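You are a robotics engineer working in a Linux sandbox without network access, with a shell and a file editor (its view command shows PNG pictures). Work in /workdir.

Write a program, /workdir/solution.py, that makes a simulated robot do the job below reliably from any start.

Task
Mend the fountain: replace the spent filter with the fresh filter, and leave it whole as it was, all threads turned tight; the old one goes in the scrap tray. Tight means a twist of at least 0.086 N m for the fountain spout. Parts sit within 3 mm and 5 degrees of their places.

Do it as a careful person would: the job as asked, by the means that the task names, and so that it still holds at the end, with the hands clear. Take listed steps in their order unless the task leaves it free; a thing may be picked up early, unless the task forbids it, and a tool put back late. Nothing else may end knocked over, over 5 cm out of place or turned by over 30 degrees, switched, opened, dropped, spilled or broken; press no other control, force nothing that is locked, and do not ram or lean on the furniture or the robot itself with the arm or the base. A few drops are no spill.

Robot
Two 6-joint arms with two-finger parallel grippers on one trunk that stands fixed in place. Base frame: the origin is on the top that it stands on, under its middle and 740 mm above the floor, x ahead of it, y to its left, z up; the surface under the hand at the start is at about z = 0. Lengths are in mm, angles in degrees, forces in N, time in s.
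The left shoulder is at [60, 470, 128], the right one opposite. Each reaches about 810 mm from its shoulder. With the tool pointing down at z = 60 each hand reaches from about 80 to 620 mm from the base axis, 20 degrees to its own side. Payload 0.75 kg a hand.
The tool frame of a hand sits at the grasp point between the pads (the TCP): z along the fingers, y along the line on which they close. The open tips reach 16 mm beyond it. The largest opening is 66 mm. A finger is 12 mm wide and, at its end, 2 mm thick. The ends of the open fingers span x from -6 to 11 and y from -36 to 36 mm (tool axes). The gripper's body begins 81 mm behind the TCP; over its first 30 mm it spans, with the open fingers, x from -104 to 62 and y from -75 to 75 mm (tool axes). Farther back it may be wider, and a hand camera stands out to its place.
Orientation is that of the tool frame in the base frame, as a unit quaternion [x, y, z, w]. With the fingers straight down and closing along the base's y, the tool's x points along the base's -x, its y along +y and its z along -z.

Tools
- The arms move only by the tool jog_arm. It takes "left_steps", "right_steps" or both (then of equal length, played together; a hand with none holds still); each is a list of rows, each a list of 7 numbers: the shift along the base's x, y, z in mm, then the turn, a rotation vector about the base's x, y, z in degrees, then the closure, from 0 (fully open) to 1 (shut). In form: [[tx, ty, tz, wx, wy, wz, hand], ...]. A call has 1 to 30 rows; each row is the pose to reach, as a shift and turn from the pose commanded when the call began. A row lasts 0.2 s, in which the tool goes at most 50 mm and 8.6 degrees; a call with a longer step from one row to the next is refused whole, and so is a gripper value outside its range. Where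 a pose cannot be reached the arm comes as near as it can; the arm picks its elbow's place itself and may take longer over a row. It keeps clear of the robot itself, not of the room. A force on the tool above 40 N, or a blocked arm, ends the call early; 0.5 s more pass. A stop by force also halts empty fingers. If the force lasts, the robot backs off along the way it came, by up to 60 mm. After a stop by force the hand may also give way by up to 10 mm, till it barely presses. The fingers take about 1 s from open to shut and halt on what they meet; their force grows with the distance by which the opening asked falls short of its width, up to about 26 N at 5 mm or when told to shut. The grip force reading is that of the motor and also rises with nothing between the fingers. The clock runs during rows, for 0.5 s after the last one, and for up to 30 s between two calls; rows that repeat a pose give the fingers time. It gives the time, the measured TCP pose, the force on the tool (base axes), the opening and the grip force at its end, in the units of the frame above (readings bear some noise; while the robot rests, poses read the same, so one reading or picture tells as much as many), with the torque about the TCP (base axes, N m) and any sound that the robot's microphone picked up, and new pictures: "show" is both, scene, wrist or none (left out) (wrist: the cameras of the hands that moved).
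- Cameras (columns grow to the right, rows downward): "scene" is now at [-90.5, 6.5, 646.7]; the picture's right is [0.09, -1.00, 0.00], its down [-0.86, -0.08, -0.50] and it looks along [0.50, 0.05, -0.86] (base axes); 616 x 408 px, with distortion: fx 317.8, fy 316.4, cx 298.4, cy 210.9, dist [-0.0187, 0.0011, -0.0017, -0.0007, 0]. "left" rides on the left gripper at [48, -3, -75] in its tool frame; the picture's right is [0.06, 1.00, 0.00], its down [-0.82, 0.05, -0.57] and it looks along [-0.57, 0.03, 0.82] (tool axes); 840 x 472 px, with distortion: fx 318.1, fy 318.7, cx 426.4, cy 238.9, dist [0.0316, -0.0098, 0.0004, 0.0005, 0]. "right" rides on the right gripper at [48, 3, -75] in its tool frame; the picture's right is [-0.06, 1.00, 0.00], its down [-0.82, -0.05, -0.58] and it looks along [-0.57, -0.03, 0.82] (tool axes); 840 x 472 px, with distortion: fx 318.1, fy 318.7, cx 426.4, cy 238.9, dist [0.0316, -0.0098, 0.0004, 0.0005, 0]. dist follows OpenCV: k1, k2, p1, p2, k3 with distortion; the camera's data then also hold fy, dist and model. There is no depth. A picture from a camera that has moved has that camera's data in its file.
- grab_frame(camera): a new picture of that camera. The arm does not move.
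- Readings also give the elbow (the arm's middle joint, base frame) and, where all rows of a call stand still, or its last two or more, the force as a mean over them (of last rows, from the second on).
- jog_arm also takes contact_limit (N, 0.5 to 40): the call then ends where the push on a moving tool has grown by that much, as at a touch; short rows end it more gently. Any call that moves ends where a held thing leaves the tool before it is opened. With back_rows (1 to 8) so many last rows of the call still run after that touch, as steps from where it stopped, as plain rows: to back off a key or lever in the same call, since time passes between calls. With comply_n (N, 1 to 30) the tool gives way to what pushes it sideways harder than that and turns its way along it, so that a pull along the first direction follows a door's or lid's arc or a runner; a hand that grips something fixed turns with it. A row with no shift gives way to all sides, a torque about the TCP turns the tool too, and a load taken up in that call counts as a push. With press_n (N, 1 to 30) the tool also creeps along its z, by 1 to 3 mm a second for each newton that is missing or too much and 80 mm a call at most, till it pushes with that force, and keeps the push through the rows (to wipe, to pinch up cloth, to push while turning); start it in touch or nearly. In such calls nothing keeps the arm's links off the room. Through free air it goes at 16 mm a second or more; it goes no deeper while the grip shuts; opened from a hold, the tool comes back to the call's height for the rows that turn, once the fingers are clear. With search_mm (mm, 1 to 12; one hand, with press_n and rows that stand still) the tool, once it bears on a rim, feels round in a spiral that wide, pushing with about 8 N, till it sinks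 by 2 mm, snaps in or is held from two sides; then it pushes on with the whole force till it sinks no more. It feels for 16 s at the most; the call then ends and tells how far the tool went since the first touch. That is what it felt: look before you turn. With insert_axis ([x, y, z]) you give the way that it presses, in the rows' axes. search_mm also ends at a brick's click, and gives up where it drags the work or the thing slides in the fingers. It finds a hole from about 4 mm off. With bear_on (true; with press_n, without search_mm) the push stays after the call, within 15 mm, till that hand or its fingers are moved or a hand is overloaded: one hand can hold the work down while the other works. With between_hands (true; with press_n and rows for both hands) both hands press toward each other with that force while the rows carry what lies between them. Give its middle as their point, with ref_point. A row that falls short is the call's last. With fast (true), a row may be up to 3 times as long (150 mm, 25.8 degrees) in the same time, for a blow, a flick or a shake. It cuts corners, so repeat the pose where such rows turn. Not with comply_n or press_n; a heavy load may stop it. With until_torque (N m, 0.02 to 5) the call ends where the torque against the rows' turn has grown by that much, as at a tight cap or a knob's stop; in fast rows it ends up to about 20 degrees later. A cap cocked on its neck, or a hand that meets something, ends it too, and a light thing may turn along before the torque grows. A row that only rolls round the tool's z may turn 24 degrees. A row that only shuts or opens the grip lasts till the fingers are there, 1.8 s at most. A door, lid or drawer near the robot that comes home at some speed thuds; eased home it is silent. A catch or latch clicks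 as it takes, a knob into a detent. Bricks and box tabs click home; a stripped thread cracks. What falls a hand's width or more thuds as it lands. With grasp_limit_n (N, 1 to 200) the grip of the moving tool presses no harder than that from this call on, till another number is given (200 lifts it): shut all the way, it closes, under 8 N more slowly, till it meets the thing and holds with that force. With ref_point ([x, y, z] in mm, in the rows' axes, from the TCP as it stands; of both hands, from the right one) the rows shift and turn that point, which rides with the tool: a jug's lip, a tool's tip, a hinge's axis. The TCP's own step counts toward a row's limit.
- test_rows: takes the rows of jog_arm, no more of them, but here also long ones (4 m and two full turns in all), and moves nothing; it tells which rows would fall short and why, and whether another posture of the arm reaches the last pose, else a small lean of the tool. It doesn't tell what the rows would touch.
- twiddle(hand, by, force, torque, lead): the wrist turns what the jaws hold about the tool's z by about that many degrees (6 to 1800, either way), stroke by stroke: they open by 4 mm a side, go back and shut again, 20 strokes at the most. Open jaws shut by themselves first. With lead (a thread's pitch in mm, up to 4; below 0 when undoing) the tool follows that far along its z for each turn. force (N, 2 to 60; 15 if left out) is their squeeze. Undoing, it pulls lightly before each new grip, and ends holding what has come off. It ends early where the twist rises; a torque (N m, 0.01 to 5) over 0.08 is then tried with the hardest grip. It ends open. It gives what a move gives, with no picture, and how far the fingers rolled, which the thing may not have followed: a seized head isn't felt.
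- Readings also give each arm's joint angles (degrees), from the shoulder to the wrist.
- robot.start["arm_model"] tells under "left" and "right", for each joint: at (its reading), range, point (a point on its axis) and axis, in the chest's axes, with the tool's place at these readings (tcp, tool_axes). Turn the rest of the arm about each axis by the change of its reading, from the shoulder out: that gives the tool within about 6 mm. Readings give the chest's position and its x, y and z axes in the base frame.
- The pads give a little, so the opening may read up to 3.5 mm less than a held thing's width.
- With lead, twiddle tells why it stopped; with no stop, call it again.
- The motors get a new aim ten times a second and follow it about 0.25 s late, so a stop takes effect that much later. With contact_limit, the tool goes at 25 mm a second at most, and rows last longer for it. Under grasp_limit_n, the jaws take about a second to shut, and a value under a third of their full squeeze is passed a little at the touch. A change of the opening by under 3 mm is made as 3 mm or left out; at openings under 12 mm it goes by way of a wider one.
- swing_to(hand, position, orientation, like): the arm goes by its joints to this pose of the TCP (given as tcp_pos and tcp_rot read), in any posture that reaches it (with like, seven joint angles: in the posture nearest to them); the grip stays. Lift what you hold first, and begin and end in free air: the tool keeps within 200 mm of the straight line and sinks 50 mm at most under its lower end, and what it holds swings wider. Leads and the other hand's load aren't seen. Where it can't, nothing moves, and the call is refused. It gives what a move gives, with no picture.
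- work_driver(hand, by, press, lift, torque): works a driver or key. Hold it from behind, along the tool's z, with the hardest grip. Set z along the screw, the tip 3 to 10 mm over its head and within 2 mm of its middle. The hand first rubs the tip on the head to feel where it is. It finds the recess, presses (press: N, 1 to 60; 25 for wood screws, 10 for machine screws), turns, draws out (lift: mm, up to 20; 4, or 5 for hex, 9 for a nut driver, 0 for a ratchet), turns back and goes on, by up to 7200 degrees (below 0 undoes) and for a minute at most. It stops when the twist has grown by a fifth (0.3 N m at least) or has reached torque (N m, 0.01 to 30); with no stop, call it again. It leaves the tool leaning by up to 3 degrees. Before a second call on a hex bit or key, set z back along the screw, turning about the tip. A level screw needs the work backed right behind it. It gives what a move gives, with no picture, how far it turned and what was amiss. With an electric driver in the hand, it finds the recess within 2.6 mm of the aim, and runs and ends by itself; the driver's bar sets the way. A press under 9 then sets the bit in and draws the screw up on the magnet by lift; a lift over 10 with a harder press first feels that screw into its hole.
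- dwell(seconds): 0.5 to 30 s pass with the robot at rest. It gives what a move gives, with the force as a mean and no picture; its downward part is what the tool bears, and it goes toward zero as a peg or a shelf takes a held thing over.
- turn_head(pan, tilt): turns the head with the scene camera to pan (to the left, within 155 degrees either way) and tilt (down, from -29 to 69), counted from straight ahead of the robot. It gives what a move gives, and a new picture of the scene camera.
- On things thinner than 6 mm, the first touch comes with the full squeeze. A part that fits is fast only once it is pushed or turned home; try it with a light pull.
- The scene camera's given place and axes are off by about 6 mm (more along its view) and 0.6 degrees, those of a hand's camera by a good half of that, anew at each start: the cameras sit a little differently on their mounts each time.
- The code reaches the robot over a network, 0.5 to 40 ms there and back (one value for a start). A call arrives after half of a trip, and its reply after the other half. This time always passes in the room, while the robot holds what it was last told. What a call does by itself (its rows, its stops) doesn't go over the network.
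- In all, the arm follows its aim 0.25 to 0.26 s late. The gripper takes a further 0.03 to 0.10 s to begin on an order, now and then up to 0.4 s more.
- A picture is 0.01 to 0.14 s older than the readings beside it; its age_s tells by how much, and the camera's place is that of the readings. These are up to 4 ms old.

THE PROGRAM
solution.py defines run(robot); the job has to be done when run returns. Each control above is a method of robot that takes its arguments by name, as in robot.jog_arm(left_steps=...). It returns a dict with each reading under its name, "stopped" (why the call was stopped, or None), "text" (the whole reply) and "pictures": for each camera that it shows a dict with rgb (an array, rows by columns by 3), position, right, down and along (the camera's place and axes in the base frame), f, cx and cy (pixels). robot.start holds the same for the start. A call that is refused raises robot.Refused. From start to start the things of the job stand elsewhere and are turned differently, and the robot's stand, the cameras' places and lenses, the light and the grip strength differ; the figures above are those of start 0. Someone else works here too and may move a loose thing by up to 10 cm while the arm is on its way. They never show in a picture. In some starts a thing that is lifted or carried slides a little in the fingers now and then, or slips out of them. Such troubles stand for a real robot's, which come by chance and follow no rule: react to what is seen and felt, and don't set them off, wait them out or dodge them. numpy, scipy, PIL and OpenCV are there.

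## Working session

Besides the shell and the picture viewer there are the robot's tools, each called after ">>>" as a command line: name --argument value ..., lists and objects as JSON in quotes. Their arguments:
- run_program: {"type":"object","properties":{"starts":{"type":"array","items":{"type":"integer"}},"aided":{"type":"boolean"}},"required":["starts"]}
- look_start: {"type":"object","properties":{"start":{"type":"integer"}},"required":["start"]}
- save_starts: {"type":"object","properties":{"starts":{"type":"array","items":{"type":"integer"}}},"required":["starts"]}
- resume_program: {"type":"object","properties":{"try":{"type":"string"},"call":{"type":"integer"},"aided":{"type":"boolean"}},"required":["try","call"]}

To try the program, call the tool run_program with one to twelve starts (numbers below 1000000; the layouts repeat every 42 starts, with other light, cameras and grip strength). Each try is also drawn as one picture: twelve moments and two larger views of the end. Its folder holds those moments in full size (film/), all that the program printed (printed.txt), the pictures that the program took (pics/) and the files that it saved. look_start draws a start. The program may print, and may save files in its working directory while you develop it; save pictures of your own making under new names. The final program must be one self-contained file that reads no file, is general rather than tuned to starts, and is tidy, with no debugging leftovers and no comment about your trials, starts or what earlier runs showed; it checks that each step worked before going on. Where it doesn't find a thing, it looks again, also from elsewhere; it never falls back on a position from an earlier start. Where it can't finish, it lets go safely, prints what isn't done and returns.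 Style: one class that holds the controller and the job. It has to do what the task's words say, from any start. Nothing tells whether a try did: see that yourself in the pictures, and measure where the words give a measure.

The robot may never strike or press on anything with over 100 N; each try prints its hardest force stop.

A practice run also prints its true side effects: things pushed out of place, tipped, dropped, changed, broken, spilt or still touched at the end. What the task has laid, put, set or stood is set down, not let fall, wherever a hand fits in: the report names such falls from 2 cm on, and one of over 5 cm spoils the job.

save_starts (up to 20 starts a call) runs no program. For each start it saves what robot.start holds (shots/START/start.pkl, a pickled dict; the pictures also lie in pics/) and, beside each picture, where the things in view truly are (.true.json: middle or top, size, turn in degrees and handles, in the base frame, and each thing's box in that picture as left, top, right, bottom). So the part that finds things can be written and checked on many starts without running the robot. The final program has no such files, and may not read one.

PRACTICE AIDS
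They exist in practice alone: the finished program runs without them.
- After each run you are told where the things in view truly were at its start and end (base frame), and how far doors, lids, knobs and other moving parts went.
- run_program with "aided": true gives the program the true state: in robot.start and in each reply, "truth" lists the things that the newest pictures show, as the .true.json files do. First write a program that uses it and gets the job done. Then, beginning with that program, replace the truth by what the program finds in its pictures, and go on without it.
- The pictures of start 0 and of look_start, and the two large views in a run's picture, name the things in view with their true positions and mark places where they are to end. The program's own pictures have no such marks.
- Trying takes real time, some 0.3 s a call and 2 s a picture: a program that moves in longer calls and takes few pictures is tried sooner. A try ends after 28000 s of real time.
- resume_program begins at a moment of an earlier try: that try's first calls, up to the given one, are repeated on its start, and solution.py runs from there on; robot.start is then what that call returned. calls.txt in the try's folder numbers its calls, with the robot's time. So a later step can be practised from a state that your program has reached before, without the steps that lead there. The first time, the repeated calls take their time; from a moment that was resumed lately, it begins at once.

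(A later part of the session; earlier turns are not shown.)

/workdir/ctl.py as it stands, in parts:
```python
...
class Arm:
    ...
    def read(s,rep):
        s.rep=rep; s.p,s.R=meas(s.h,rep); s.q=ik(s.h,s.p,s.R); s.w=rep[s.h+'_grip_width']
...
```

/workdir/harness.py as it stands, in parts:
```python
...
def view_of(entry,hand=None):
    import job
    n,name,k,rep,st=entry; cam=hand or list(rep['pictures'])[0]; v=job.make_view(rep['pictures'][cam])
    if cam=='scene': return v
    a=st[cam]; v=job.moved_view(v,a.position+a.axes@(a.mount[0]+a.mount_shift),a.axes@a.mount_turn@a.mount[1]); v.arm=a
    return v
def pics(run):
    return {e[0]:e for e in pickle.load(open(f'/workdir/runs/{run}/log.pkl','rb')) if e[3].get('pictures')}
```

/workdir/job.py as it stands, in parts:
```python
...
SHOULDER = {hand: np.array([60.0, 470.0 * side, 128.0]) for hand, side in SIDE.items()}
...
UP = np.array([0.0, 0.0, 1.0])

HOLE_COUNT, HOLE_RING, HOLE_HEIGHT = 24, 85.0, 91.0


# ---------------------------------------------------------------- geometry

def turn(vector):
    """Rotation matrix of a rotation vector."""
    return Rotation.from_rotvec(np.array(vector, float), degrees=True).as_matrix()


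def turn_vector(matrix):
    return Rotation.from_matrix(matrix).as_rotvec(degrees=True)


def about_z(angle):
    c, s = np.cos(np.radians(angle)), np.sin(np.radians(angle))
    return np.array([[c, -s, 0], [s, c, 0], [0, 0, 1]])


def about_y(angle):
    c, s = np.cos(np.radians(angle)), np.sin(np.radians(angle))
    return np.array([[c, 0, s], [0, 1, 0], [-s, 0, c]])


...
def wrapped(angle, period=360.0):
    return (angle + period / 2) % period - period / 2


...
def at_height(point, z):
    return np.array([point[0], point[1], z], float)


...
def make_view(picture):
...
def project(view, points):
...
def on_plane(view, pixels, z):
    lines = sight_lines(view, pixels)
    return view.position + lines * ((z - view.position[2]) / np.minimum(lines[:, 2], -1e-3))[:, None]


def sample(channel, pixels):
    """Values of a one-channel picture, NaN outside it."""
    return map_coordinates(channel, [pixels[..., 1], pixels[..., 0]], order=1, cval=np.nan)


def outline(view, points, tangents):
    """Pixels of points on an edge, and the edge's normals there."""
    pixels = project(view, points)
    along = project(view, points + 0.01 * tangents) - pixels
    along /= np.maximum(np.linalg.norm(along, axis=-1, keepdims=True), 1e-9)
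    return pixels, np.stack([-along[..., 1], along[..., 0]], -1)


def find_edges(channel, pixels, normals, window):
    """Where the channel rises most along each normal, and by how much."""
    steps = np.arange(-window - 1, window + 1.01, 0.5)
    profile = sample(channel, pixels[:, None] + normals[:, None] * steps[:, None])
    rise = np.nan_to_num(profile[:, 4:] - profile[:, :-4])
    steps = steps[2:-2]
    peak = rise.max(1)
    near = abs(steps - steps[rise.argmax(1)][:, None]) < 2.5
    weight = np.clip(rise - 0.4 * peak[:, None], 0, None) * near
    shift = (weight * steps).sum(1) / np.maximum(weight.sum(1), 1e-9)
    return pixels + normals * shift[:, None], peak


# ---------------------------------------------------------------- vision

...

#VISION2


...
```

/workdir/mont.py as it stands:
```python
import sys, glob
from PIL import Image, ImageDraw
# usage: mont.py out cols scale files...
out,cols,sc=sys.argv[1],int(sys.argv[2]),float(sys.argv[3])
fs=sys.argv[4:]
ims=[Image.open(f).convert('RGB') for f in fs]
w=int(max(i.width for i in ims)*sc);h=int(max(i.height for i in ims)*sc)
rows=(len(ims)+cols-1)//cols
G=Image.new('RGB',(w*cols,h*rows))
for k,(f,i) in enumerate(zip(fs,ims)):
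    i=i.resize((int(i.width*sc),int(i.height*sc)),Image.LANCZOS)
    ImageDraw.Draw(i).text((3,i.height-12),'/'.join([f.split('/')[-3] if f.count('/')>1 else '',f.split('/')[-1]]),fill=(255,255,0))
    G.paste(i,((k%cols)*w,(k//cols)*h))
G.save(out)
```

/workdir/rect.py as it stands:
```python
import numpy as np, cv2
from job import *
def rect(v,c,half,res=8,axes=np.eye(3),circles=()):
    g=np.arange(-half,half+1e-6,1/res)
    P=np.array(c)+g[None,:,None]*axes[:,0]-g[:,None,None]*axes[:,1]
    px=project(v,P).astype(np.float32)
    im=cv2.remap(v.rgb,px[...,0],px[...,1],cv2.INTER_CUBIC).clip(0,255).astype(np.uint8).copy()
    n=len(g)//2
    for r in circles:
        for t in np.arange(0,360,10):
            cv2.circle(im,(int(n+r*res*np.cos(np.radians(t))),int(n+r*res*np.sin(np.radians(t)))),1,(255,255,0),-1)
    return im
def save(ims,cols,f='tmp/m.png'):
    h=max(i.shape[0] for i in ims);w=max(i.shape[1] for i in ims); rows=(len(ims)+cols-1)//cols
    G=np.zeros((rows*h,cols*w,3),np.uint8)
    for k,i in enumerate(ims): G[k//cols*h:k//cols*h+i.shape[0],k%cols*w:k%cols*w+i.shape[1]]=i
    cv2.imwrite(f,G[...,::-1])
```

View /workdir/tmp/m.png

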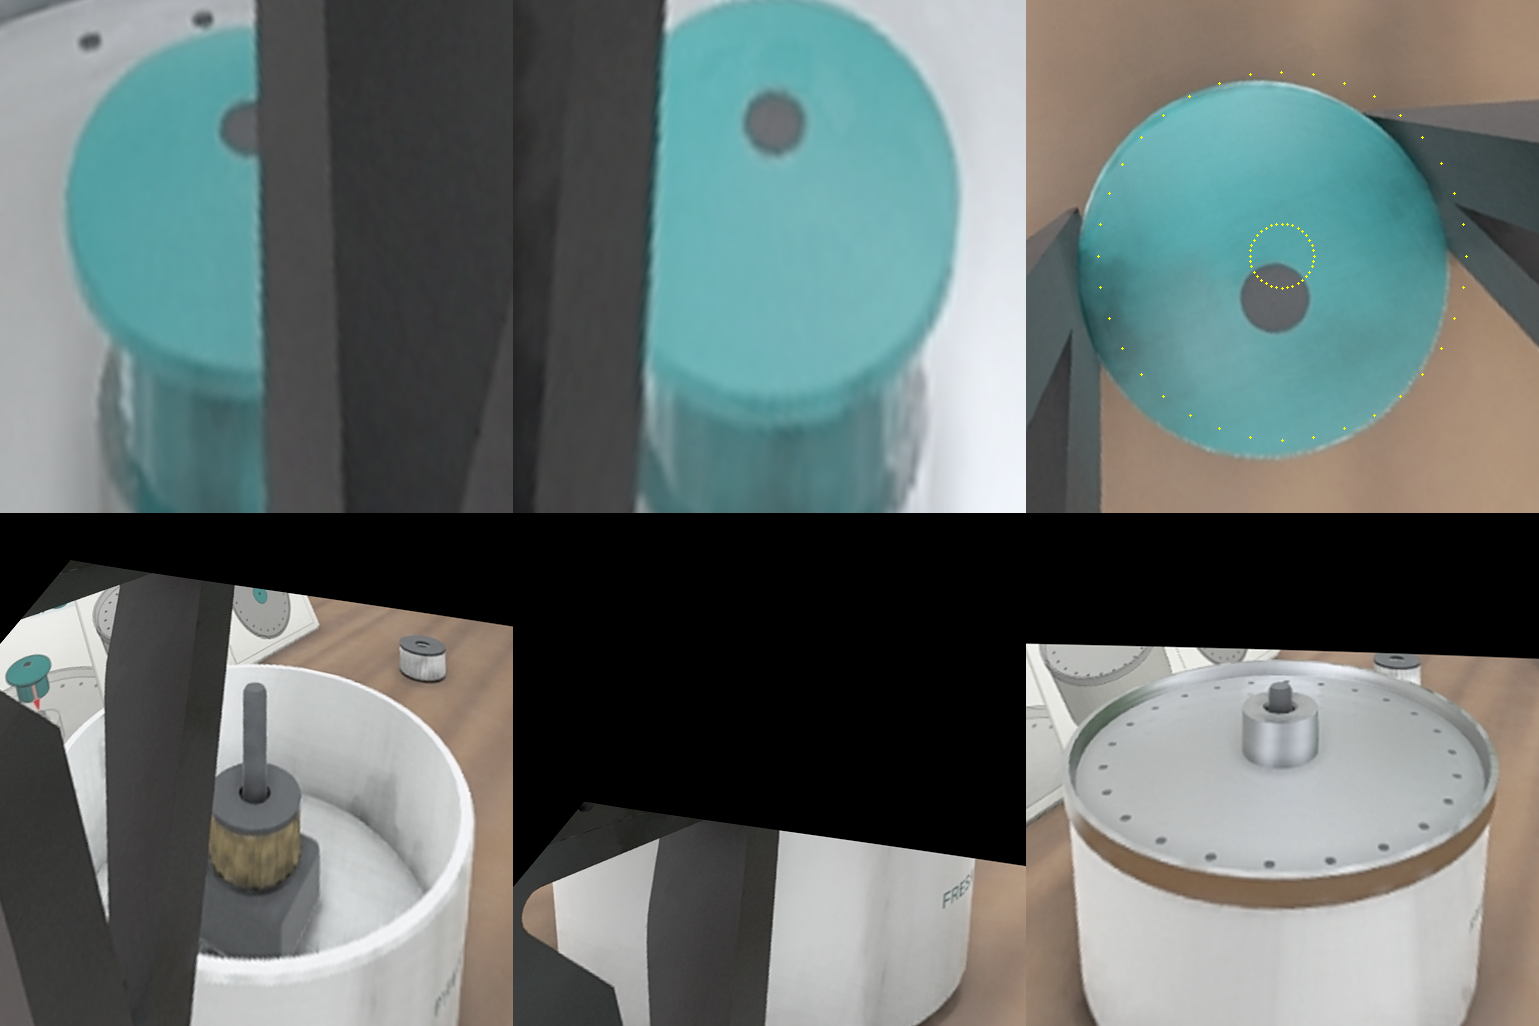

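```bash
cd /workdir && cat > lay.py <<'EOF'
import json,glob,numpy as np
from job import *
def truth(n):
    T={}
    for f in glob.glob(f'/workdir/shots/{n}/pics/*.true.json'):
        for t in json.load(open(f))['things']: T[t['name']]=t
    return T
if __name__=='__main__':
  for n in range(11,42):
    T=truth(n)
    d=lambda k,h: int(np.linalg.norm(np.array(T[k]['centre'][:2])-SHOULDER[h][:2])) if k in T else -1
    c=lambda k: [int(x) for x in T[k]['centre'][:2]] if k in T else None
    print(n,c('drinking dish'),d('drinking dish','left'),d('drinking dish','right'),'|',c('scrap tray'),d('scrap tray','left'),'|',c('fresh filter'),d('fresh filter','left'),d('fresh filter','right'),'|',c('leaflet'))
EOF
python lay.py
python - <<'EOF'
s=open('job.py').read()
old=s[s.index('def find_edges'):s.index('# ---------------------------------------------------------------- vision')]
new='''def find_edges(picture, pixels, normals, window):
    """Where a grey picture rises, or a colour picture changes, most along each normal, and by how much."""
    steps = np.arange(-np.ceil(window) - 1, np.ceil(window) + 1.01, 0.5)
    probes = pixels[:, None] + normals[:, None] * steps[:, None]
    profile = np.stack([sample(channel, probes) for channel in np.moveaxis(np.atleast_3d(picture), 2, 0)], -1)
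    rise = np.nan_to_num(profile[:, 4:] - profile[:, :-4])
    rise = rise[..., 0] if picture.ndim == 2 else np.sqrt(np.mean(rise ** 2, axis=-1))
    steps = steps[2:-2]
    peak = rise.max(1)
    near = abs(steps - steps[rise.argmax(1)][:, None]) < 2.5
    weight = np.clip(rise - 0.4 * peak[:, None], 0, None) * near
    shift = (weight * steps).sum(1) / np.maximum(weight.sum(1), 1e-9)
    return pixels + normals * shift[:, None], peak


'''
s=s.replace(old,new); open('job.py','w').write(s)
EOF
cat > geo.py <<'EOF'
# fit ring radius/height from several calibrated views
from rect import *
import harness
E={}
for r in ('013_start0','014_start0','015_start0','016_start0'): E.update({(r[:3],k):e for k,e in harness.pics(r).items()})
def ringfit(keys,c,r,z,half=0,wins=(4,3,2,2),minpk=12):
    x=np.array([c[0],c[1],z,r],float); t=np.radians(np.arange(0,360,3)); U=np.c_[np.cos(t),np.sin(t),0*t]; Tn=np.c_[-np.sin(t),np.cos(t),0*t]
    vs=[harness.view_of(E[k]) for k in keys]
    for w in wins:
        D=[]
        for v in vs:
            px,n=outline(v,x[:3]+x[3]*U,Tn); e,pk=find_edges(v.rgb,px,n,w)
            d=v.position-x[:3]; d[2]=0; d/=np.linalg.norm(d)
            ok=(pk>minpk)&((half==0)|(half*(U@d)>0.3)); D.append((v,e,n,ok))
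        f=least_squares(lambda x:np.concatenate([((project(v,x[:3]+x[3]*U)-e)*n).sum(1)[ok] for v,e,n,ok in D]),x,loss='cauchy',f_scale=0.4); x=f.x
    print(x,'med',np.median(abs(f.fun)).round(2),len(f.fun))
    return x
if __name__=='__main__':
    F=(253.2,25.8)
    B=[('015',k) for k in (154,161,164,170,173)]+[('016',k) for k in (177,183,185,248,255,259)]
    for k in (('016',255),('016',183)):
        v=harness.view_of(E[k])
    print('basin outer far'); ringfit(B,F,100,85,-1)
    print('basin outer near'); ringfit(B,F,100,85,1)
    print('basin inner far'); ringfit(B,F,96,85,-1)
    print('basin inner near'); ringfit(B,F,96,85,1)
    C=[('015',k) for k in (154,161,164,170,173)]+[('016',k) for k in (177,183,185)]
    print('cage'); ringfit(C,F,26.8,76); ringfit(C,F,8,76,1); 
    print('post'); ringfit(C,F,5.5,122.5,-1);
    print('cage table'); K=[('016',k) for k in (203,205,207)]; ringfit(K,(111.5,174),26.8,36,wins=(6,4,3,2)); ringfit(K,(111.5,174),8,36,wins=(6,4,3,2))
    print('filter'); K=[('016',k) for k in (237,239,241)]; ringfit(K,(273.7,380),23,34,wins=(6,4,3,2)); ringfit(K,(273.7,380),8,34,wins=(6,4,3,2))
    S=[('013',k) for k in (7,10,13,17,20,23,26,29)]
    print('spout far'); ringfit(S,F,23,137,-1); print('near'); ringfit(S,F,23,134,1); print('dot'); ringfit(S,F,4,144)
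    print('hub'); H=[('014',k) for k in (113,115,118)]; ringfit(H,F,19,112,minpk=6); ringfit(H,F,8.5,112)
EOF
python geo.py
```

```text
11 [278, 149] 388 656 | [287, 395] 239 | [191, -130] 614 364 | None
12 [300, 18] 511 543 | [334, 325] 310 | [310, -247] 759 335 | [560, -25]
13 [317, 21] 517 554 | [329, 315] 310 | [82, -78] 548 392 | [584, -10]
14 [334, 14] 531 556 | [217, 267] 256 | [208, -299] 783 226 | [560, 42]
15 [270, 94] 430 601 | [267, 382] 224 | [376, -104] 655 483 | [590, 104]
16 [266, -57] 565 461 | [229, 262] 268 | [81, -246] 716 224 | [544, -49]
17 [195, -1] 489 488 | [316, 253] 335 | [414, -143] 707 481 | [582, 96]
18 [181, -39] 523 447 | [327, 297] 318 | [296, -299] 804 291 | [507, -79]
19 [227, -18] 515 481 | [268, 349] 240 | [342, -226] 750 372 | [567, -92]
20 [282, -112] 622 421 | [280, 264] 301 | [109, -148] 619 325 | [533, -132]
21 [214, -150] 638 355 | [259, 253] 294 | [184, -350] 829 172 | [465, -184]
22 [346, 23] 530 569 | [212, 268] 252 | [263, -249] 747 300 | [584, 122]
23 [231, -2] 502 498 | [227, 295] 241 | [306, -204] 717 362 | [518, 2]
24 [228, -47] 543 455 | [262, 219] 322 | [298, -262] 769 316 | [513, -47]
25 [257, 33] 479 540 | [258, 259] 289 | [311, -186] 702 379 | [544, -59]
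26 [334, -31] 571 517 | [393, 261] 393 | [347, -269] 792 350 | [583, 106]
27 [284, 25] 498 543 | [419, 362] 374 | [385, -313] 847 360 | [561, -101]
28 [318, -35] 567 505 | [263, 226] 317 | [308, -242] 753 336 | [584, 103]
29 [325, -56] 588 491 | [251, 383] 209 | [411, -287] 834 395 | [584, -8]
30 [335, 32] 517 572 | [428, 272] 417 | [415, -229] 783 429 | [602, -45]
31 [333, 71] 483 605 | [254, 379] 214 | [327, -205] 725 376 | [580, 70]
32 [243, 27] 479 529 | [252, 286] 265 | [224, -245] 733 278 | [596, -50]
33 [283, 32] 491 549 | [379, 352] 340 | [258, -176] 675 354 | [548, -28]
34 [260, 98] 422 602 | [317, 367] 276 | [336, -324] 840 312 | [554, 54]
35 [260, -47] 554 467 | [207, 232] 279 | [287, -280] 783 296 | [535, -84]
36 [253, 52] 460 556 | [306, 289] 305 | [282, -256] 759 308 | [566, 100]
37 [273, 59] 462 570 | [267, 382] 224 | [97, -206] 677 266 | [574, -66]
38 [207, 74] 422 563 | [246, 315] 242 | [225, -337] 823 211 | [501, 23]
39 [324, 50] 496 583 | [218, 272] 253 | [167, -84] 564 400 | [555, -80]
40 [232, 0] 500 500 | [185, 305] 207 | [255, -215] 712 321 | [490, 53]
41 [193, -68] 554 423 | [141, 283] 203 | [304, -286] 794 305 | [527, -112]
basin outer far
[253.59  25.58  87.83  98.48] med 0.18 409
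basin outer near
[253.53  25.68  86.    99.88] med 0.37 160
basin inner far
[253.6   25.57  87.91  94.27] med 0.23 415
basin inner near
[253.58  25.65  87.49  94.97] med 0.23 167
cage
[253.46  25.66  75.3   27.  ] med 0.28 877
[253.49  25.64  75.78   8.  ] med 0.24 390
post
[253.21  26.5  122.43   5.42] med 0.51 379
cage table
[108.39 171.49  35.19  27.03] med 0.64 360
[108.24 171.94  35.01   7.08] med 0.65 360
filter
[268.74 380.48  35.48  23.07] med 0.63 344
[268.91 380.47  33.95   7.22] med 0.71 348
spout far
[253.34  25.57 138.83  22.38] med 0.36 286
near
[253.33  25.68 135.82  23.15] med 0.61 297
dot
[253.22  25.6  143.53   4.  ] med 0.44 702
hub
[253.27  26.26 113.01  18.75] med 0.25 327
[253.25  26.33 113.36   8.52] med 0.23 317
```

```bash
cd /workdir
ls runs/016_start0/film; python mont.py tmp/m.png 2 1 runs/016_start0/film/0[3-6]*
```

```text
00_126s.png
01_133s.png
02_142s.png
03_150s.png
04_159s.png
05_168s.png
06_177s.png
07_187s.png
08_197s.png
09_208s.png
10_219s.png
11_223s.png
```

View /workdir/tmp/m.png

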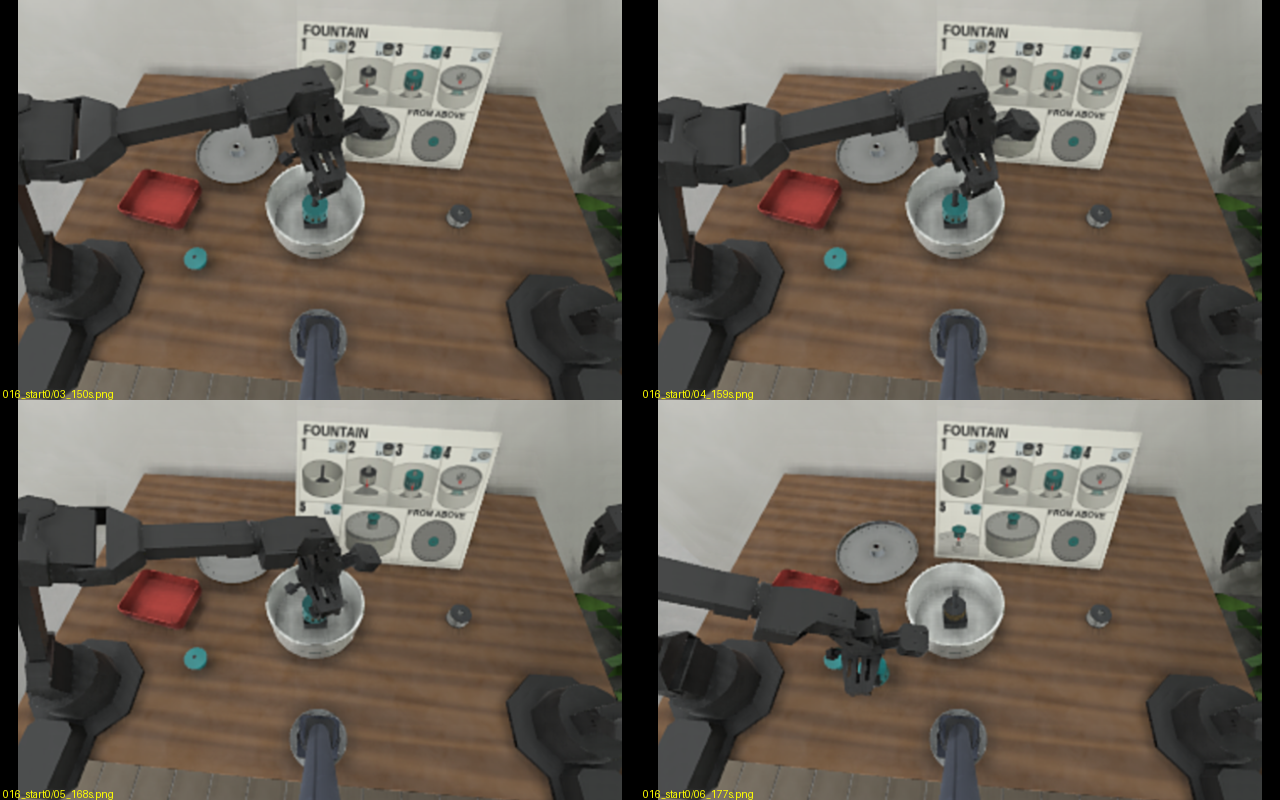

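```bash
cd /workdir && python - <<'EOF'
s=open('job.py').read()
s=s.replace('''HOLE_COUNT, HOLE_RING, HOLE_HEIGHT = 24, 85.0, 91.0
''','''HOLE_COUNT, HOLE_RING, HOLE_HEIGHT = 24, 85.0, 91.0

# Shares of red, green and blue in the mean brightness.
COLOURS = {"wood": (1.33, 0.96, 0.71), "teal": (0.55, 1.22, 1.23), "red": (1.85, 0.58, 0.57), "grey": (1.0, 1.0, 1.0)}

# The round parts. Heights count from a part's foot. "rims" are its circular edges as (radius, height,
# half), where half is the side that shows: 1 toward the camera, -1 away from it, 0 both. "face" is a
# circle on which it has its colour, "seat" the height of its foot in the whole fountain, "grip" that
# of the TCP over its foot, and "width" the opening of the fingers that hold it.
SPOUT = SimpleNamespace(name="spout", radius=23, height=32, seat=112, grip=29, width=43.5, colour="teal",
                        face=(14, 29), rims=((22.4, 26.8, -1), (23.1, 23.8, 1), (4, 31.5, 0)))
DISH = SimpleNamespace(name="dish", radius=103, height=31, seat=81, grip=32, width=36.5)
CAGE = SimpleNamespace(name="cage", radius=27.5, height=36, seat=40, grip=37, width=53.5, colour="teal",
                       face=(18, 36), rims=((27, 35.4, 0), (8, 35.8, 1)))
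SPENT, FRESH = (SimpleNamespace(name=name, radius=23, height=30, seat=40, grip=32, width=44, colour="grey",
                                face=(16, 30), rims=((23, 30, 0), (8, 30, 1)))
                for name in ("spent filter", "fresh filter"))
BASIN = SimpleNamespace(name="basin", radius=100, height=88, colour="grey", face=(5, 110),
                        rims=((98.5, 87.8, -1), (94.3, 87.8, -1), (99.9, 86, 1), (95, 87.5, 1)))
WHOLE = SimpleNamespace(name="fountain", radius=103, height=144, colour="teal", face=(12, 141),
                        rims=((103, 98.5, -1), (101, 98.5, 1), (23, 138, -1)))
''')
s=s.replace('''#VISION2
''','''def has_colour(rgb, name):
    shares = rgb / np.maximum(rgb.mean(-1, keepdims=True), 1.0)
    distances = np.stack([np.linalg.norm(shares - colour, axis=-1) for colour in COLOURS.values()])
    return (distances.argmin(0) == list(COLOURS).index(name)) & (rgb.mean(-1) > 20)


def nearest_pixels(picture, pixels):
    """The picture's values at the pixels, zero outside it."""
    column, row = np.moveaxis(np.rint(pixels).astype(int), -1, 0)
    inside = (column >= 0) & (column < picture.shape[1]) & (row >= 0) & (row < picture.shape[0])
    values = picture[row * inside, column * inside]
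    values[~inside] = 0
    return values


def circle(radius, height, count):
    angles = np.arange(count) * 2 * np.pi / count
    return np.c_[radius * np.cos(angles), radius * np.sin(angles), np.full(count, height)]


def rim_points(part, eye, spacing):
    """Points and tangents of the part's edges that show from the eye, all in the part's axes."""
    toward = eye[:2] / max(np.linalg.norm(eye[:2]), 1e-6)
    points = []
    for radius, height, half in part.rims:
        ring = circle(radius, height, int(np.clip(2 * np.pi * np.sqrt(23 * radius) / spacing, 8, 160)))
        points.append(ring[half * (ring[:, :2] @ toward) >= 0])
    points = np.concatenate(points)
    return points, np.cross(UP, points)


def rough_poses(view, part, foot, axes, spread, lean, grain):
    """The few poses on a grid round the guess whose edges and colour match the picture best."""
    scale = view.lens[0, 0] / np.linalg.norm(foot + axes[:, 2] * part.height - view.position)
    sigma = max(0.6 * grain * scale, 0.8)
    smooth = cv2.GaussianBlur(view.rgb, (0, 0), sigma)
    slopes = np.stack(np.gradient(smooth, axis=(1, 0)), -1) * sigma
    tensor = np.einsum("...ci,...cj->...ij", slopes, slopes)
    coloured = has_colour(smooth, part.colour)
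    shifts = np.stack(np.meshgrid(*[np.arange(-(half // step), half // step + 1) * step for half, step in
                                    zip(spread, (grain, grain, 2 * grain))]), -1).reshape(-1, 3) @ axes.T
    middle = axes[:, 2] * part.height / 2
    poses = []
    for pitch in np.arange(-(lean // 6), lean // 6 + 1) * 6:
        leaning = axes @ about_y(pitch)
        feet = foot + middle - leaning[:, 2] * part.height / 2 + shifts
        share = nearest_pixels(coloured, project(view, feet[:, None] + circle(*part.face, 8) @ leaning.T)).mean(1)
        feet, share = feet[share > 0.45], share[share > 0.45]
        points, tangents = rim_points(part, leaning.T @ (view.position - foot), 5.0)
        pixels, normals = outline(view, feet[:, None] + points @ leaning.T, tangents @ leaning.T)
        local = nearest_pixels(tensor, pixels)
        across = np.einsum("...i,...ij,...j->...", normals, local, normals).clip(0)
        along = np.sqrt((np.trace(local, axis1=-2, axis2=-1) - across).clip(0))
        score = ((np.sqrt(across) - along).clip(0) / (np.sqrt(across) + along + 8)).mean(1) * np.sqrt(share)
        for _ in range(min(3, len(score))):
            best = score.argmax()
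            poses.append((score[best], feet[best], leaning))
            score = score * (np.linalg.norm(feet - feet[best], axis=1) > 2.5 * grain)
    return [pose[1:] for pose in sorted(poses, key=lambda pose: -pose[0])[:4]]


def find_part(view, part, foot, spread, axes=np.eye(3), lean=1.0):
    """Foot and axes of a round part within the spread (along the axes) of a guess, or None."""
    scale = view.lens[0, 0] / np.linalg.norm(foot + axes[:, 2] * part.height - view.position)
    grain = max(2.0, 1 / scale)
    best = None
    for start, leaning in rough_poses(view, part, foot, axes, spread, lean, grain):
        points, tangents = rim_points(part, leaning.T @ (view.position - start), 1.5)
        pose = np.r_[start, turn_vector(axes.T @ leaning)[:2]]

        def placed(pose):
            turned = axes @ turn([pose[3], pose[4], 0])
            return pose[:3] + points @ turned.T, tangents @ turned.T

        def misfit(pose):
            return np.r_[((project(view, placed(pose)[0]) - edges) * normals).sum(1)[good],
                         (pose[:3] - foot) @ axes[:, 2] / spread[2], pose[3:] / lean]

        for window in (max(1.2 * grain * scale, 2), max(0.5 * grain * scale, 2), 2):
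            pixels, normals = outline(view, *placed(pose))
            edges, peak = find_edges(view.rgb, pixels, normals, window)
            good = peak > 6
            fit = least_squares(misfit, pose, loss="cauchy", f_scale=max(window / 5, 0.5), max_nfev=15)
            pose = fit.x
        in_view = np.isfinite(sample(view.rgb[..., 0], pixels)).sum()
        match = np.sum(abs(fit.fun[:-3]) < 0.8) / max(in_view, len(points) / 2)
        if best is None or match > best.match:
            best = SimpleNamespace(foot=pose[:3], axes=axes @ turn([pose[3], pose[4], 0]), match=match)
    return best

#VISION2
''')
open('job.py','w').write(s)
EOF
cat > t_part.py <<'EOF'
from rect import *
import harness,time,sys
E={}
for r in ('013_start0','014_start0','015_start0','016_start0'): E.update({(r[:3],k):e for k,e in harness.pics(r).items()})
N={'fountain spout':SPOUT,'filter cage':CAGE,'spent filter':SPENT,'fountain basin':BASIN}
rng=np.random.default_rng(0)
for k,e in E.items():
    if 'scene' in e[3]['pictures']: continue
    v=harness.view_of(e); a=v.arm
    for t in e[3]['truth']:
        if t['name'] not in N: continue
        P=N[t['name']]; foot=at_height(t['centre'],t['foot_top_z'][0])
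        if np.linalg.norm((foot-a.position)[:2])>120: continue
        if P is BASIN and (k[0]<'015'): continue
        if P is SPENT and k<('016',190): continue
        if k[0]=='013' and k[1]>30: continue
        held=a.opening==0 and abs(a.position[2]-foot[2]-getattr(P,'grip',999))<6
        t0=time.time()
        if held: r=find_part(v,P,foot+rng.uniform(-1,1,3)*[4,2,5],(8,5,8),a.axes@np.diag([-1,1,-1]),18)
        else: r=find_part(v,P,foot+np.r_[rng.uniform(-40,40,2),0],(50,50,1.5))
        print(k,P.name,'held' if held else '',*((r.foot-foot,r.axes[:2,2]*57.3,round(r.match,2)) if r else ('none',)),round(time.time()-t0,2))
EOF
python t_part.py
```

```text
('013', 7) spout  [ 1.21 -6.74 -0.59] [-3.11  0.  ] 0.97 0.26
('013', 10) spout  [0.58 0.64 0.01] [0.03 0.02] 0.96 0.19
('013', 13) spout  [ 0.87 -5.31  0.16] [-0.18  0.17] 0.94 0.2
('013', 17) spout  [ 0.14 -0.31  0.11] [-0.02 -0.05] 0.94 0.19
('013', 20) spout  [0.43 0.19 0.54] [ 0.39 -0.05] 0.49 0.2
('013', 23) spout  [-0.19 -1.38 -0.11] [ 0.13 -0.56] 0.69 0.2
('013', 26) spout  [ 0.5  -0.61  0.13] [-0.23  0.04] 0.96 0.19
('013', 29) spout  [ 0.58 -0.35  0.16] [-0.65 -0.08] 0.88 0.19
('014', 90) spout held [-0.98 -0.39  0.23] [0.03 0.32] 0.85 0.21
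('014', 92) spout held [-5.06 -2.34  0.55] [ 0.21 -0.22] 0.91 0.2
('014', 97) spout held [-3.47 -1.16  1.05] [ 0.13 -0.5 ] 0.94 0.2
('014', 99) spout held [-3.15 -1.    0.89] [ 0.28 -0.26] 0.94 0.2
('014', 101) spout held [-3.11 -1.25  0.52] [ 0.39 -0.22] 0.93 0.21
('014', 103) spout held [-3.1  -1.11  1.03] [ 0.33 -0.27] 0.93 0.21
('014', 105) spout held [-2.99 -1.19  1.01] [ 0.33 -0.51] 0.93 0.21
('014', 107) spout  [-2.86 -0.99  0.86] [-0.08 -0.66] 0.96 0.2
('014', 109) spout  [-3.52 -1.39  1.33] [-0.1   0.08] 0.99 0.19
('014', 111) spout  [-4.02 -2.15  1.72] [-0.35  0.88] 1.0 0.2
('015', 154) basin  [ 0.26 -0.44  0.69] [0.07 0.04] 0.57 0.27
('015', 154) cage  [ 0.44 -0.84  0.15] [-0.15  0.24] 0.86 0.19
('015', 161) basin  [ 0.71 -0.46 -0.07] [-0.03  0.07] 0.75 0.26
('015', 161) cage  [ 0.6  -0.38 -0.2 ] [-0.03 -0.02] 0.92 0.22
('015', 164) basin  [ 0.43 -0.5   0.01] [ 0.33 -0.55] 0.77 0.23
('015', 164) cage  [ 0.3  -0.35 -0.14] [ 0.14 -0.09] 0.93 0.21
('015', 170) basin  [ 0.11 -0.42  0.26] [0.58 0.33] 0.77 0.22
('015', 170) cage  [ 0.05 -0.64  0.08] [0.25 0.34] 0.95 0.2
('015', 173) basin  [ 0.36 -0.25  0.23] [ 0.94 -0.74] 0.74 0.24
('015', 173) cage  [ 0.38 -0.18 -0.08] [ 0.15 -0.26] 0.98 0.19
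('016', 177) basin  [ 0.49 -0.35  0.3 ] [ 0.36 -0.63] 0.74 0.26
('016', 177) cage  [ 0.2  -0.22  0.07] [ 0.38 -0.17] 0.91 0.19
('016', 183) basin  [ 1.15 -0.13  0.28] [ 0.29 -0.41] 0.57 0.27
('016', 183) cage  [0.95 0.01 0.1 ] [0.09 0.01] 0.89 0.2
('016', 185) basin  [ 3.32 -0.77 -0.16] [ 0.93 -0.05] 0.51 0.26
('016', 185) cage  [ 1.17 -0.14  0.17] [0.11 0.16] 0.87 0.2
('016', 187) basin  [ 30.11 -62.5   -3.34] [  8.74 -17.27] 0.16 0.26
('016', 187) cage held [ 0.99  0.58 -0.09] [0.15 0.13] 0.89 0.21
('016', 189) basin  [ 1.6  -0.78  1.01] [ 0.11 -0.11] 0.55 0.26
('016', 189) cage held [ 0.23 -0.03  0.14] [ 0.07 -0.13] 0.89 0.2
('016', 191) basin  [ 1.76 -2.15  0.5 ] [-1.41  4.88] 0.34 0.27
('016', 191) cage held [ 0.41 -0.13  0.19] [ 0.35 -0.4 ] 0.93 0.2
('016', 191) spent filter  [72.69 36.02 -4.04] [0.08 0.07] 0.19 0.22
('016', 193) basin  [19.57 42.99 -5.69] [-8.08  0.01] 0.23 0.24
('016', 193) cage held [-0.39  0.11  0.54] [ 0.17 -0.46] 0.78 0.22
('016', 193) spent filter  [85.96 38.21 -3.76] [-11.27  -0.01] 0.24 0.21
('016', 195) cage held [-2.9  -2.19  0.05] [ 0.2  -0.25] 0.89 0.22
('016', 195) spout  none 0.12
('016', 199) cage held [-1.96 -2.08  0.04] [0.12 0.23] 0.94 0.21
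('016', 199) spout  [-15.62 -89.    -3.98] [0.02 0.2 ] 0.16 0.21
('016', 201) cage held [-2.03 -2.19  0.05] [0.01 0.05] 0.89 0.2
('016', 201) spout  [-21.97 -94.05  29.76] [-11.89  30.68] 0.43 0.22
('016', 203) cage  [-2.1  -2.16 -0.14] [ 0.05 -0.22] 0.92 0.2
('016', 203) spout  [-17.43 -80.66  -2.44] [ 0.1  -2.24] 0.16 0.21
('016', 205) cage  [-2.98 -2.    0.21] [ 0.62 -0.92] 0.9 0.18
('016', 205) spout  none 0.12
('016', 207) cage  [-3.56 -2.49  0.19] [ 0.06 -0.14] 0.83 0.19
('016', 207) spout  [-17.98 -62.81  -0.02] [0.12 0.05] 0.12 0.21
('016', 214) basin  [ 0.43 -0.46  0.18] [ 0.38 -0.48] 0.75 0.27
('016', 214) spent filter  [ 0.17 -0.01 -0.  ] [-0.08 -0.18] 0.73 0.22
('016', 217) basin  [ 1.01 -0.45  0.1 ] [ 0.25 -0.35] 0.57 0.27
('016', 217) spent filter  [ 0.56  0.14 -0.29] [ 0.05 -0.16] 0.77 0.22
('016', 220) basin  [ 21.8  -53.31  -0.74] [  4.1  -16.48] 0.15 0.27
('016', 220) spent filter  [ 1.2   0.08 -0.4 ] [ 0.09 -0.13] 0.84 0.2
('016', 222) basin  [ 1.87 -0.26  0.12] [ 0.39 -0.08] 0.51 0.27
('016', 222) spent filter held [ 0.52 -0.11 -0.42] [ 0.24 -0.04] 0.8 0.21
('016', 224) basin  [ 1.63 -0.24  0.01] [ 0.19 -0.25] 0.52 0.29
('016', 224) spent filter held [ 0.76  0.7  -0.52] [ 0.08 -0.54] 0.81 0.21
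('016', 226) basin  [ 1.04 -0.58  0.53] [ 0.38 -0.73] 0.51 0.29
('016', 226) spent filter held [ 0.08  0.13 -0.31] [ 0.41 -0.74] 0.92 0.24
('016', 228) basin  [ 0.39 -0.61  0.45] [ 0.42 -0.74] 0.7 0.28
('016', 228) spent filter held [-0.01  0.27 -0.51] [ 0.24 -0.44] 0.79 0.21
('016', 230) spent filter held [-5.73  0.46  1.82] [-0.06 -0.12] 0.69 0.25
('016', 233) spent filter held [-5.19  0.51  2.03] [ 0.03 -0.36] 0.73 0.24
('016', 235) spent filter held [-5.    1.24  1.16] [-0.23  0.17] 0.66 0.22
('016', 237) spent filter  [-4.97  1.01  1.32] [-0.16  0.11] 0.79 0.2
('016', 239) spent filter  [-5.39  0.1   1.57] [0.55 0.79] 0.8 0.2
('016', 241) spent filter  [-5.67 -0.27  2.36] [0.01 0.07] 0.77 0.19
('016', 248) basin  [0.47 0.33 0.56] [ 0.05 -0.17] 0.55 0.26
('016', 255) basin  [ 0.57 -0.53 -0.16] [0.01 0.18] 0.77 0.29
('016', 259) basin  [ 0.43 -0.51  0.22] [ 0.37 -0.57] 0.76 0.26
```

```bash
cd /workdir && python - <<'EOF'
s=open('job.py').read()
s=s.replace('''    toward = eye[:2] / max(np.linalg.norm(eye[:2]), 1e-6)
    points = []
''','''    points = []
''').replace("ring[half * (ring[:, :2] @ toward) >= 0]","ring[half * (ring[:, :2] @ eye[:2] - radius ** 2) >= 0]")
s=s.replace('''#VISION2
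''','''def table_map(view, z):
    """The picture laid on the plane at height z, over the cells of TABLE."""
    return nearest_pixels(cv2.GaussianBlur(view.rgb, (0, 0), 0.8), project(view, TABLE + UP * z))


def largest_patch(mask):
    count, labels, stats, _ = cv2.connectedComponentsWithStats(mask.astype(np.uint8), connectivity=4)
    return labels == 1 + stats[1:, cv2.CC_STAT_AREA].argmax() if count > 1 else mask


def find_tray(view):
    """Middle and yaw of the long side of the red tray, or None."""
    cells = TABLE[largest_patch(has_colour(table_map(view, TRAY_RIM - 5), "red"))]
    if len(cells) * CELL ** 2 < 8000:
        return None
    middle, (length, width), yaw = cv2.minAreaRect(cells[:, :2].astype(np.float32))
    return SimpleNamespace(foot=at_height(middle, TRAY_FLOOR), yaw=yaw + 90 * (width > length),
                           whole=135 < max(length, width) < 185 and 105 < min(length, width) < 155)

#VISION2
''')
s=s.replace('''
# Shares of red''','''TRAY_FLOOR, TRAY_RIM = 4.0, 35.0
CELL = 4.0
TABLE = np.stack(np.meshgrid(np.arange(-60, 760, CELL), np.arange(-600, 600, CELL), 0.0, indexing="ij"), -1)[:, :, 0]

# Shares of red''')
open('job.py','w').write(s)
EOF
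cat > t_scene.py <<'EOF'
from rect import *
import pickle,time,lay
ims=[]
for n in range(0,46):
    v=make_view(pickle.load(open(f'shots/{n}/start.pkl','rb'))['pictures']['scene']); T=lay.truth(n)
    t0=time.time()
    w=find_part(v,WHOLE,np.array([270.,0,0]),(200,280,3)); f=find_part(v,FRESH,np.array([270.,-100,0]),(260,420,2)); tr=find_tray(v)
    er=lambda r,k: (r.foot[:2]-T[k]['centre'][:2]).round(0) if r and k in T else None
    print(n,er(w,'drinking dish'),w and (round(w.match,2),round(w.foot[2])),er(f,'fresh filter'),f and (round(f.match,2),round(f.foot[2])),er(tr,'scrap tray'),tr and (tr.whole,round(wrapped(tr.yaw-T['scrap tray']['yaw'],180))),round(time.time()-t0,1))
    if n%4==0:
        m=table_map(v,0); o=m.copy()
        ims.append(np.hstack([m,has_colour(m,'wood')[...,None]*np.ones(3)*255])[::-1,::-1].astype(np.uint8))
save(ims,3)
EOF
python t_scene.py
```

```text
0 [-23.   0.] (np.float64(0.89), 24) [-19.   9.] (np.float64(0.84), 29) [-11.  11.] (True, 0) 0.6
1 [-10. -11.] (np.float64(0.89), 22) [-19.  -1.] (np.float64(0.82), 42) [ 2. -5.] (True, 0) 0.6
2 [-4. -2.] (np.float64(0.93), 5) [4. 0.] (np.float64(0.91), 0) [ 2. -5.] (True, -1) 0.4
3 [-10. -17.] (np.float64(0.95), -5) [ -4. -10.] (np.float64(0.85), 0) [-14. -24.] (True, 0) 0.5
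4 [ -0. -13.] (np.float64(0.92), 8) [ 0. -7.] (np.float64(0.84), 14) [  4. -11.] (True, 0) 0.6
5 [4. 2.] (np.float64(0.84), 11) [16.  1.] (np.float64(0.77), 0) [16.  4.] (True, 0) 0.5
6 [-20.  -7.] (np.float64(0.91), 9) [-12.  -6.] (np.float64(0.84), 0) [-11.  -7.] (True, -1) 0.5
7 [3. 5.] (np.float64(0.88), -5) [2. 9.] (np.float64(0.84), 0) [7. 2.] (True, -2) 0.6
8 [0. 2.] (np.float64(0.88), 2) [6. 5.] (np.float64(0.87), 1) [1. 2.] (True, -1) 0.5
9 [-5. -3.] (np.float64(0.91), -3) [-4.  4.] (np.float64(0.73), 0) [-9. -7.] (True, 2) 0.5
10 [-9.  4.] (np.float64(0.74), 14) [19.  5.] (np.float64(0.83), 0) [10.  8.] (True, 0) 0.5
11 [-8. -4.] (np.float64(0.9), 8) [-7.  5.] (np.float64(0.88), 9) [-3. -0.] (True, 1) 0.5
12 [-6.  2.] (np.float64(0.82), 8) [-7. 13.] (np.float64(0.82), 21) [-5.  3.] (True, 1) 0.6
13 [-18.  -5.] (np.float64(0.9), 15) [-7. -2.] (np.float64(0.85), 10) [-7. -6.] (True, 0) 0.5
14 [-18.   6.] (np.float64(0.87), 7) [-6.  7.] (np.float64(0.82), 0) [-9.  5.] (True, 0) 0.4
15 [-12. -14.] (np.float64(0.91), -5) [-9. -8.] (np.float64(0.84), 0) [-19. -23.] (True, 1) 0.5
16 [-9. -8.] (np.float64(0.83), 8) [ -1. -10.] (np.float64(0.9), 0) [-2. -9.] (True, 0) 0.6
17 [-4. -4.] (np.float64(0.89), -6) [-4.  1.] (np.float64(0.85), 0) [-13.  -9.] (True, 0) 0.5
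18 [-5. -4.] (np.float64(0.88), 11) [ 14. -10.] (np.float64(0.8), 0) [-3. -2.] (True, 0) 0.6
19 [ 0. -4.] (np.float64(0.9), 2) [ 7. -3.] (np.float64(0.95), 0) [ 2. -9.] (True, 1) 0.4
20 [-9.  7.] (np.float64(0.9), -3) [ 3. 15.] (np.float64(0.79), 26) [-11.  -1.] (True, 0) 0.4
21 [-10.  -3.] (np.float64(0.89), 12) [-3. -9.] (np.float64(0.85), 0) [11.  3.] (True, -4) 1.0
22 [-9. 19.] (np.float64(0.87), 10) [ 7. 19.] (np.float64(0.9), 0) [-1. 19.] (True, 0) 0.5
23 [-1.  2.] (np.float64(0.87), 4) [10.  3.] (np.float64(0.85), 0) [-3. -3.] (True, -2) 0.5
24 [-14.   9.] (np.float64(0.79), 5) [-9. 11.] (np.float64(0.9), 0) [-11.   9.] (True, 1) 0.6
25 [-2.  9.] (np.float64(0.94), 9) [ 9. 10.] (np.float64(0.79), 0) [ 4. 12.] (True, 0) 0.5
26 [-23.   1.] (np.float64(0.88), 11) [-6.  1.] (np.float64(0.96), 0) [-17.   1.] (True, -1) 0.5
27 [-9. -0.] (np.float64(0.89), 2) [-17.  15.] (np.float64(0.69), 0) [-16.  -1.] (True, 2) 0.5
28 [-17.  -0.] (np.float64(0.89), 7) [-20.   9.] (np.float64(0.82), 19) [-12.   0.] (True, 0) 0.5
29 [-17.  -4.] (np.float64(0.85), 6) [-8. -2.] (np.float64(0.85), 0) [-10.  -7.] (True, -1) 0.5
30 [2. 4.] (np.float64(0.94), 1) [ 5. 10.] (np.float64(0.97), 0) [-1.  1.] (True, 1) 0.4
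31 [-10.  -4.] (np.float64(0.93), -2) [-1.  3.] (np.float64(0.88), 0) [ -7. -13.] (True, -1) 0.4
32 [-16.  -6.] (np.float64(0.91), -4) [-11.  -1.] (np.float64(0.85), 0) [-15. -12.] (True, -1) 1.0
33 [-1. -2.] (np.float64(0.8), 1) [5. 2.] (np.float64(0.95), 0) [-2. -3.] (True, 1) 0.8
34 [-14.  -8.] (np.float64(0.8), 3) [-7. -3.] (np.float64(0.84), 0) [-16. -10.] (True, 0) 0.7
35 [-2.  4.] (np.float64(0.84), 1) [4. 8.] (np.float64(0.9), 0) [1. 2.] (True, 1) 0.5
36 [-10.  -7.] (np.float64(0.94), 10) [-1. -5.] (np.float64(0.96), 0) [-5. -4.] (True, 0) 0.6
37 [-6. -3.] (np.float64(0.88), 4) [-0. -2.] (np.float64(0.9), 0) [-5. -3.] (True, 1) 0.5
38 [1. 4.] (np.float64(0.92), 3) [4. 6.] (np.float64(0.86), 0) [0. 4.] (True, 0) 0.6
39 [-11.  -5.] (np.float64(0.85), 2) [-3. -1.] (np.float64(0.8), 0) [-7. -5.] (True, -1) 0.5
40 [ 5. 10.] (np.float64(0.87), 0) [ 8. 14.] (np.float64(0.67), 1) [5. 8.] (True, 0) 0.6
41 [-4.  1.] (np.float64(0.89), -4) [-6.  6.] (np.float64(0.86), 0) [-1. -1.] (True, 0) 0.4
42 [ 1. -4.] (np.float64(0.95), 0) [217. 334.] (np.float64(0.66), 0) [ 1. -9.] (True, 0) 0.5
43 [-1.  4.] (np.float64(0.92), 5) [7. 6.] (np.float64(0.85), 0) [3. 3.] (True, 1) 0.6
44 [-10.  -4.] (np.float64(0.91), 17) [-7.  1.] (np.float64(0.87), 20) [ 3. -0.] (True, 0) 0.6
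45 [-13.  -5.] (np.float64(0.93), 10) [-6. -6.] (np.float64(0.77), 0) [-3. -2.] (True, 0) 0.5
```

View /workdir/tmp/m.png

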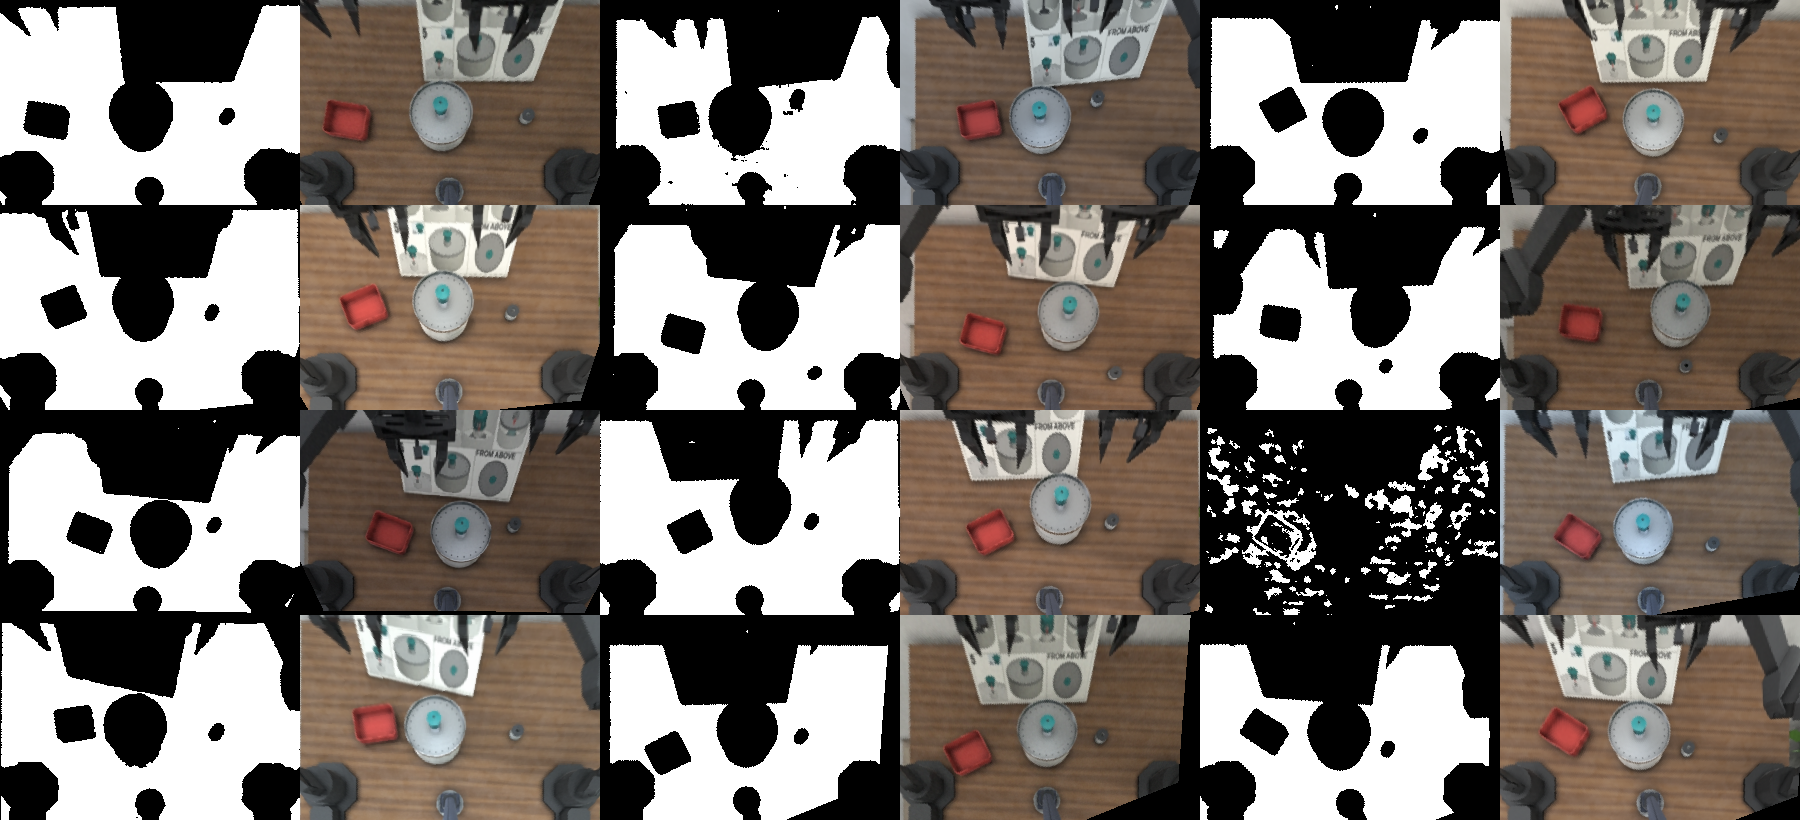

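```bash
cd /workdir && python - <<'EOF'
from rect import *
import pickle,lay,harness
W=np.array([1.33,.96,.71]); R=[]
sh=lambda c: np.median(c.reshape(-1,3)/c.reshape(-1,3).mean(1,keepdims=True).clip(1),0)
for n in range(46):
    v=make_view(pickle.load(open(f'shots/{n}/start.pkl','rb'))['pictures']['scene']); T=lay.truth(n)
    m=table_map(v,0); w=sh(m[30:110,50:250]); g=W/w
    f=find_part(v,WHOLE,np.array([270.,0,0]),(200,280,3))
    d=sh(nearest_pixels(v.rgb,project(v,f.foot+circle(70,92,40)))*g); t=sh(nearest_pixels(v.rgb,project(v,f.foot+circle(12,141,40)))*g)
    tr=find_tray(v); r=sh(nearest_pixels(v.rgb,project(v,tr.foot+circle(25,0,40)))*g)
    R.append(np.r_[w,d,t,r])
R=np.array(R); print(R.mean(0));print(R.min(0));print(R.max(0))
e=harness.pics('015_start0')[149]; v=harness.view_of(e)
print(on_plane(v,[[282,160],[452,172]],0),on_plane(v,[[286,21],[493,33]],265))
EOF
```

```text
[1.24 0.98 0.78 1.06 1.   0.94 0.6  1.23 1.17 1.78 0.65 0.57]
[1.14 0.96 0.7  1.05 0.99 0.92 0.54 1.2  1.15 1.75 0.63 0.56]
[1.32 1.   0.88 1.08 1.   0.95 0.65 1.25 1.2  1.81 0.66 0.59]
[[ 432.19   98.37    0.  ]
 [ 434.24 -337.24    0.  ]] [[ 598.54   97.82  265.  ]
 [ 598.79 -338.79  265.  ]]
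```

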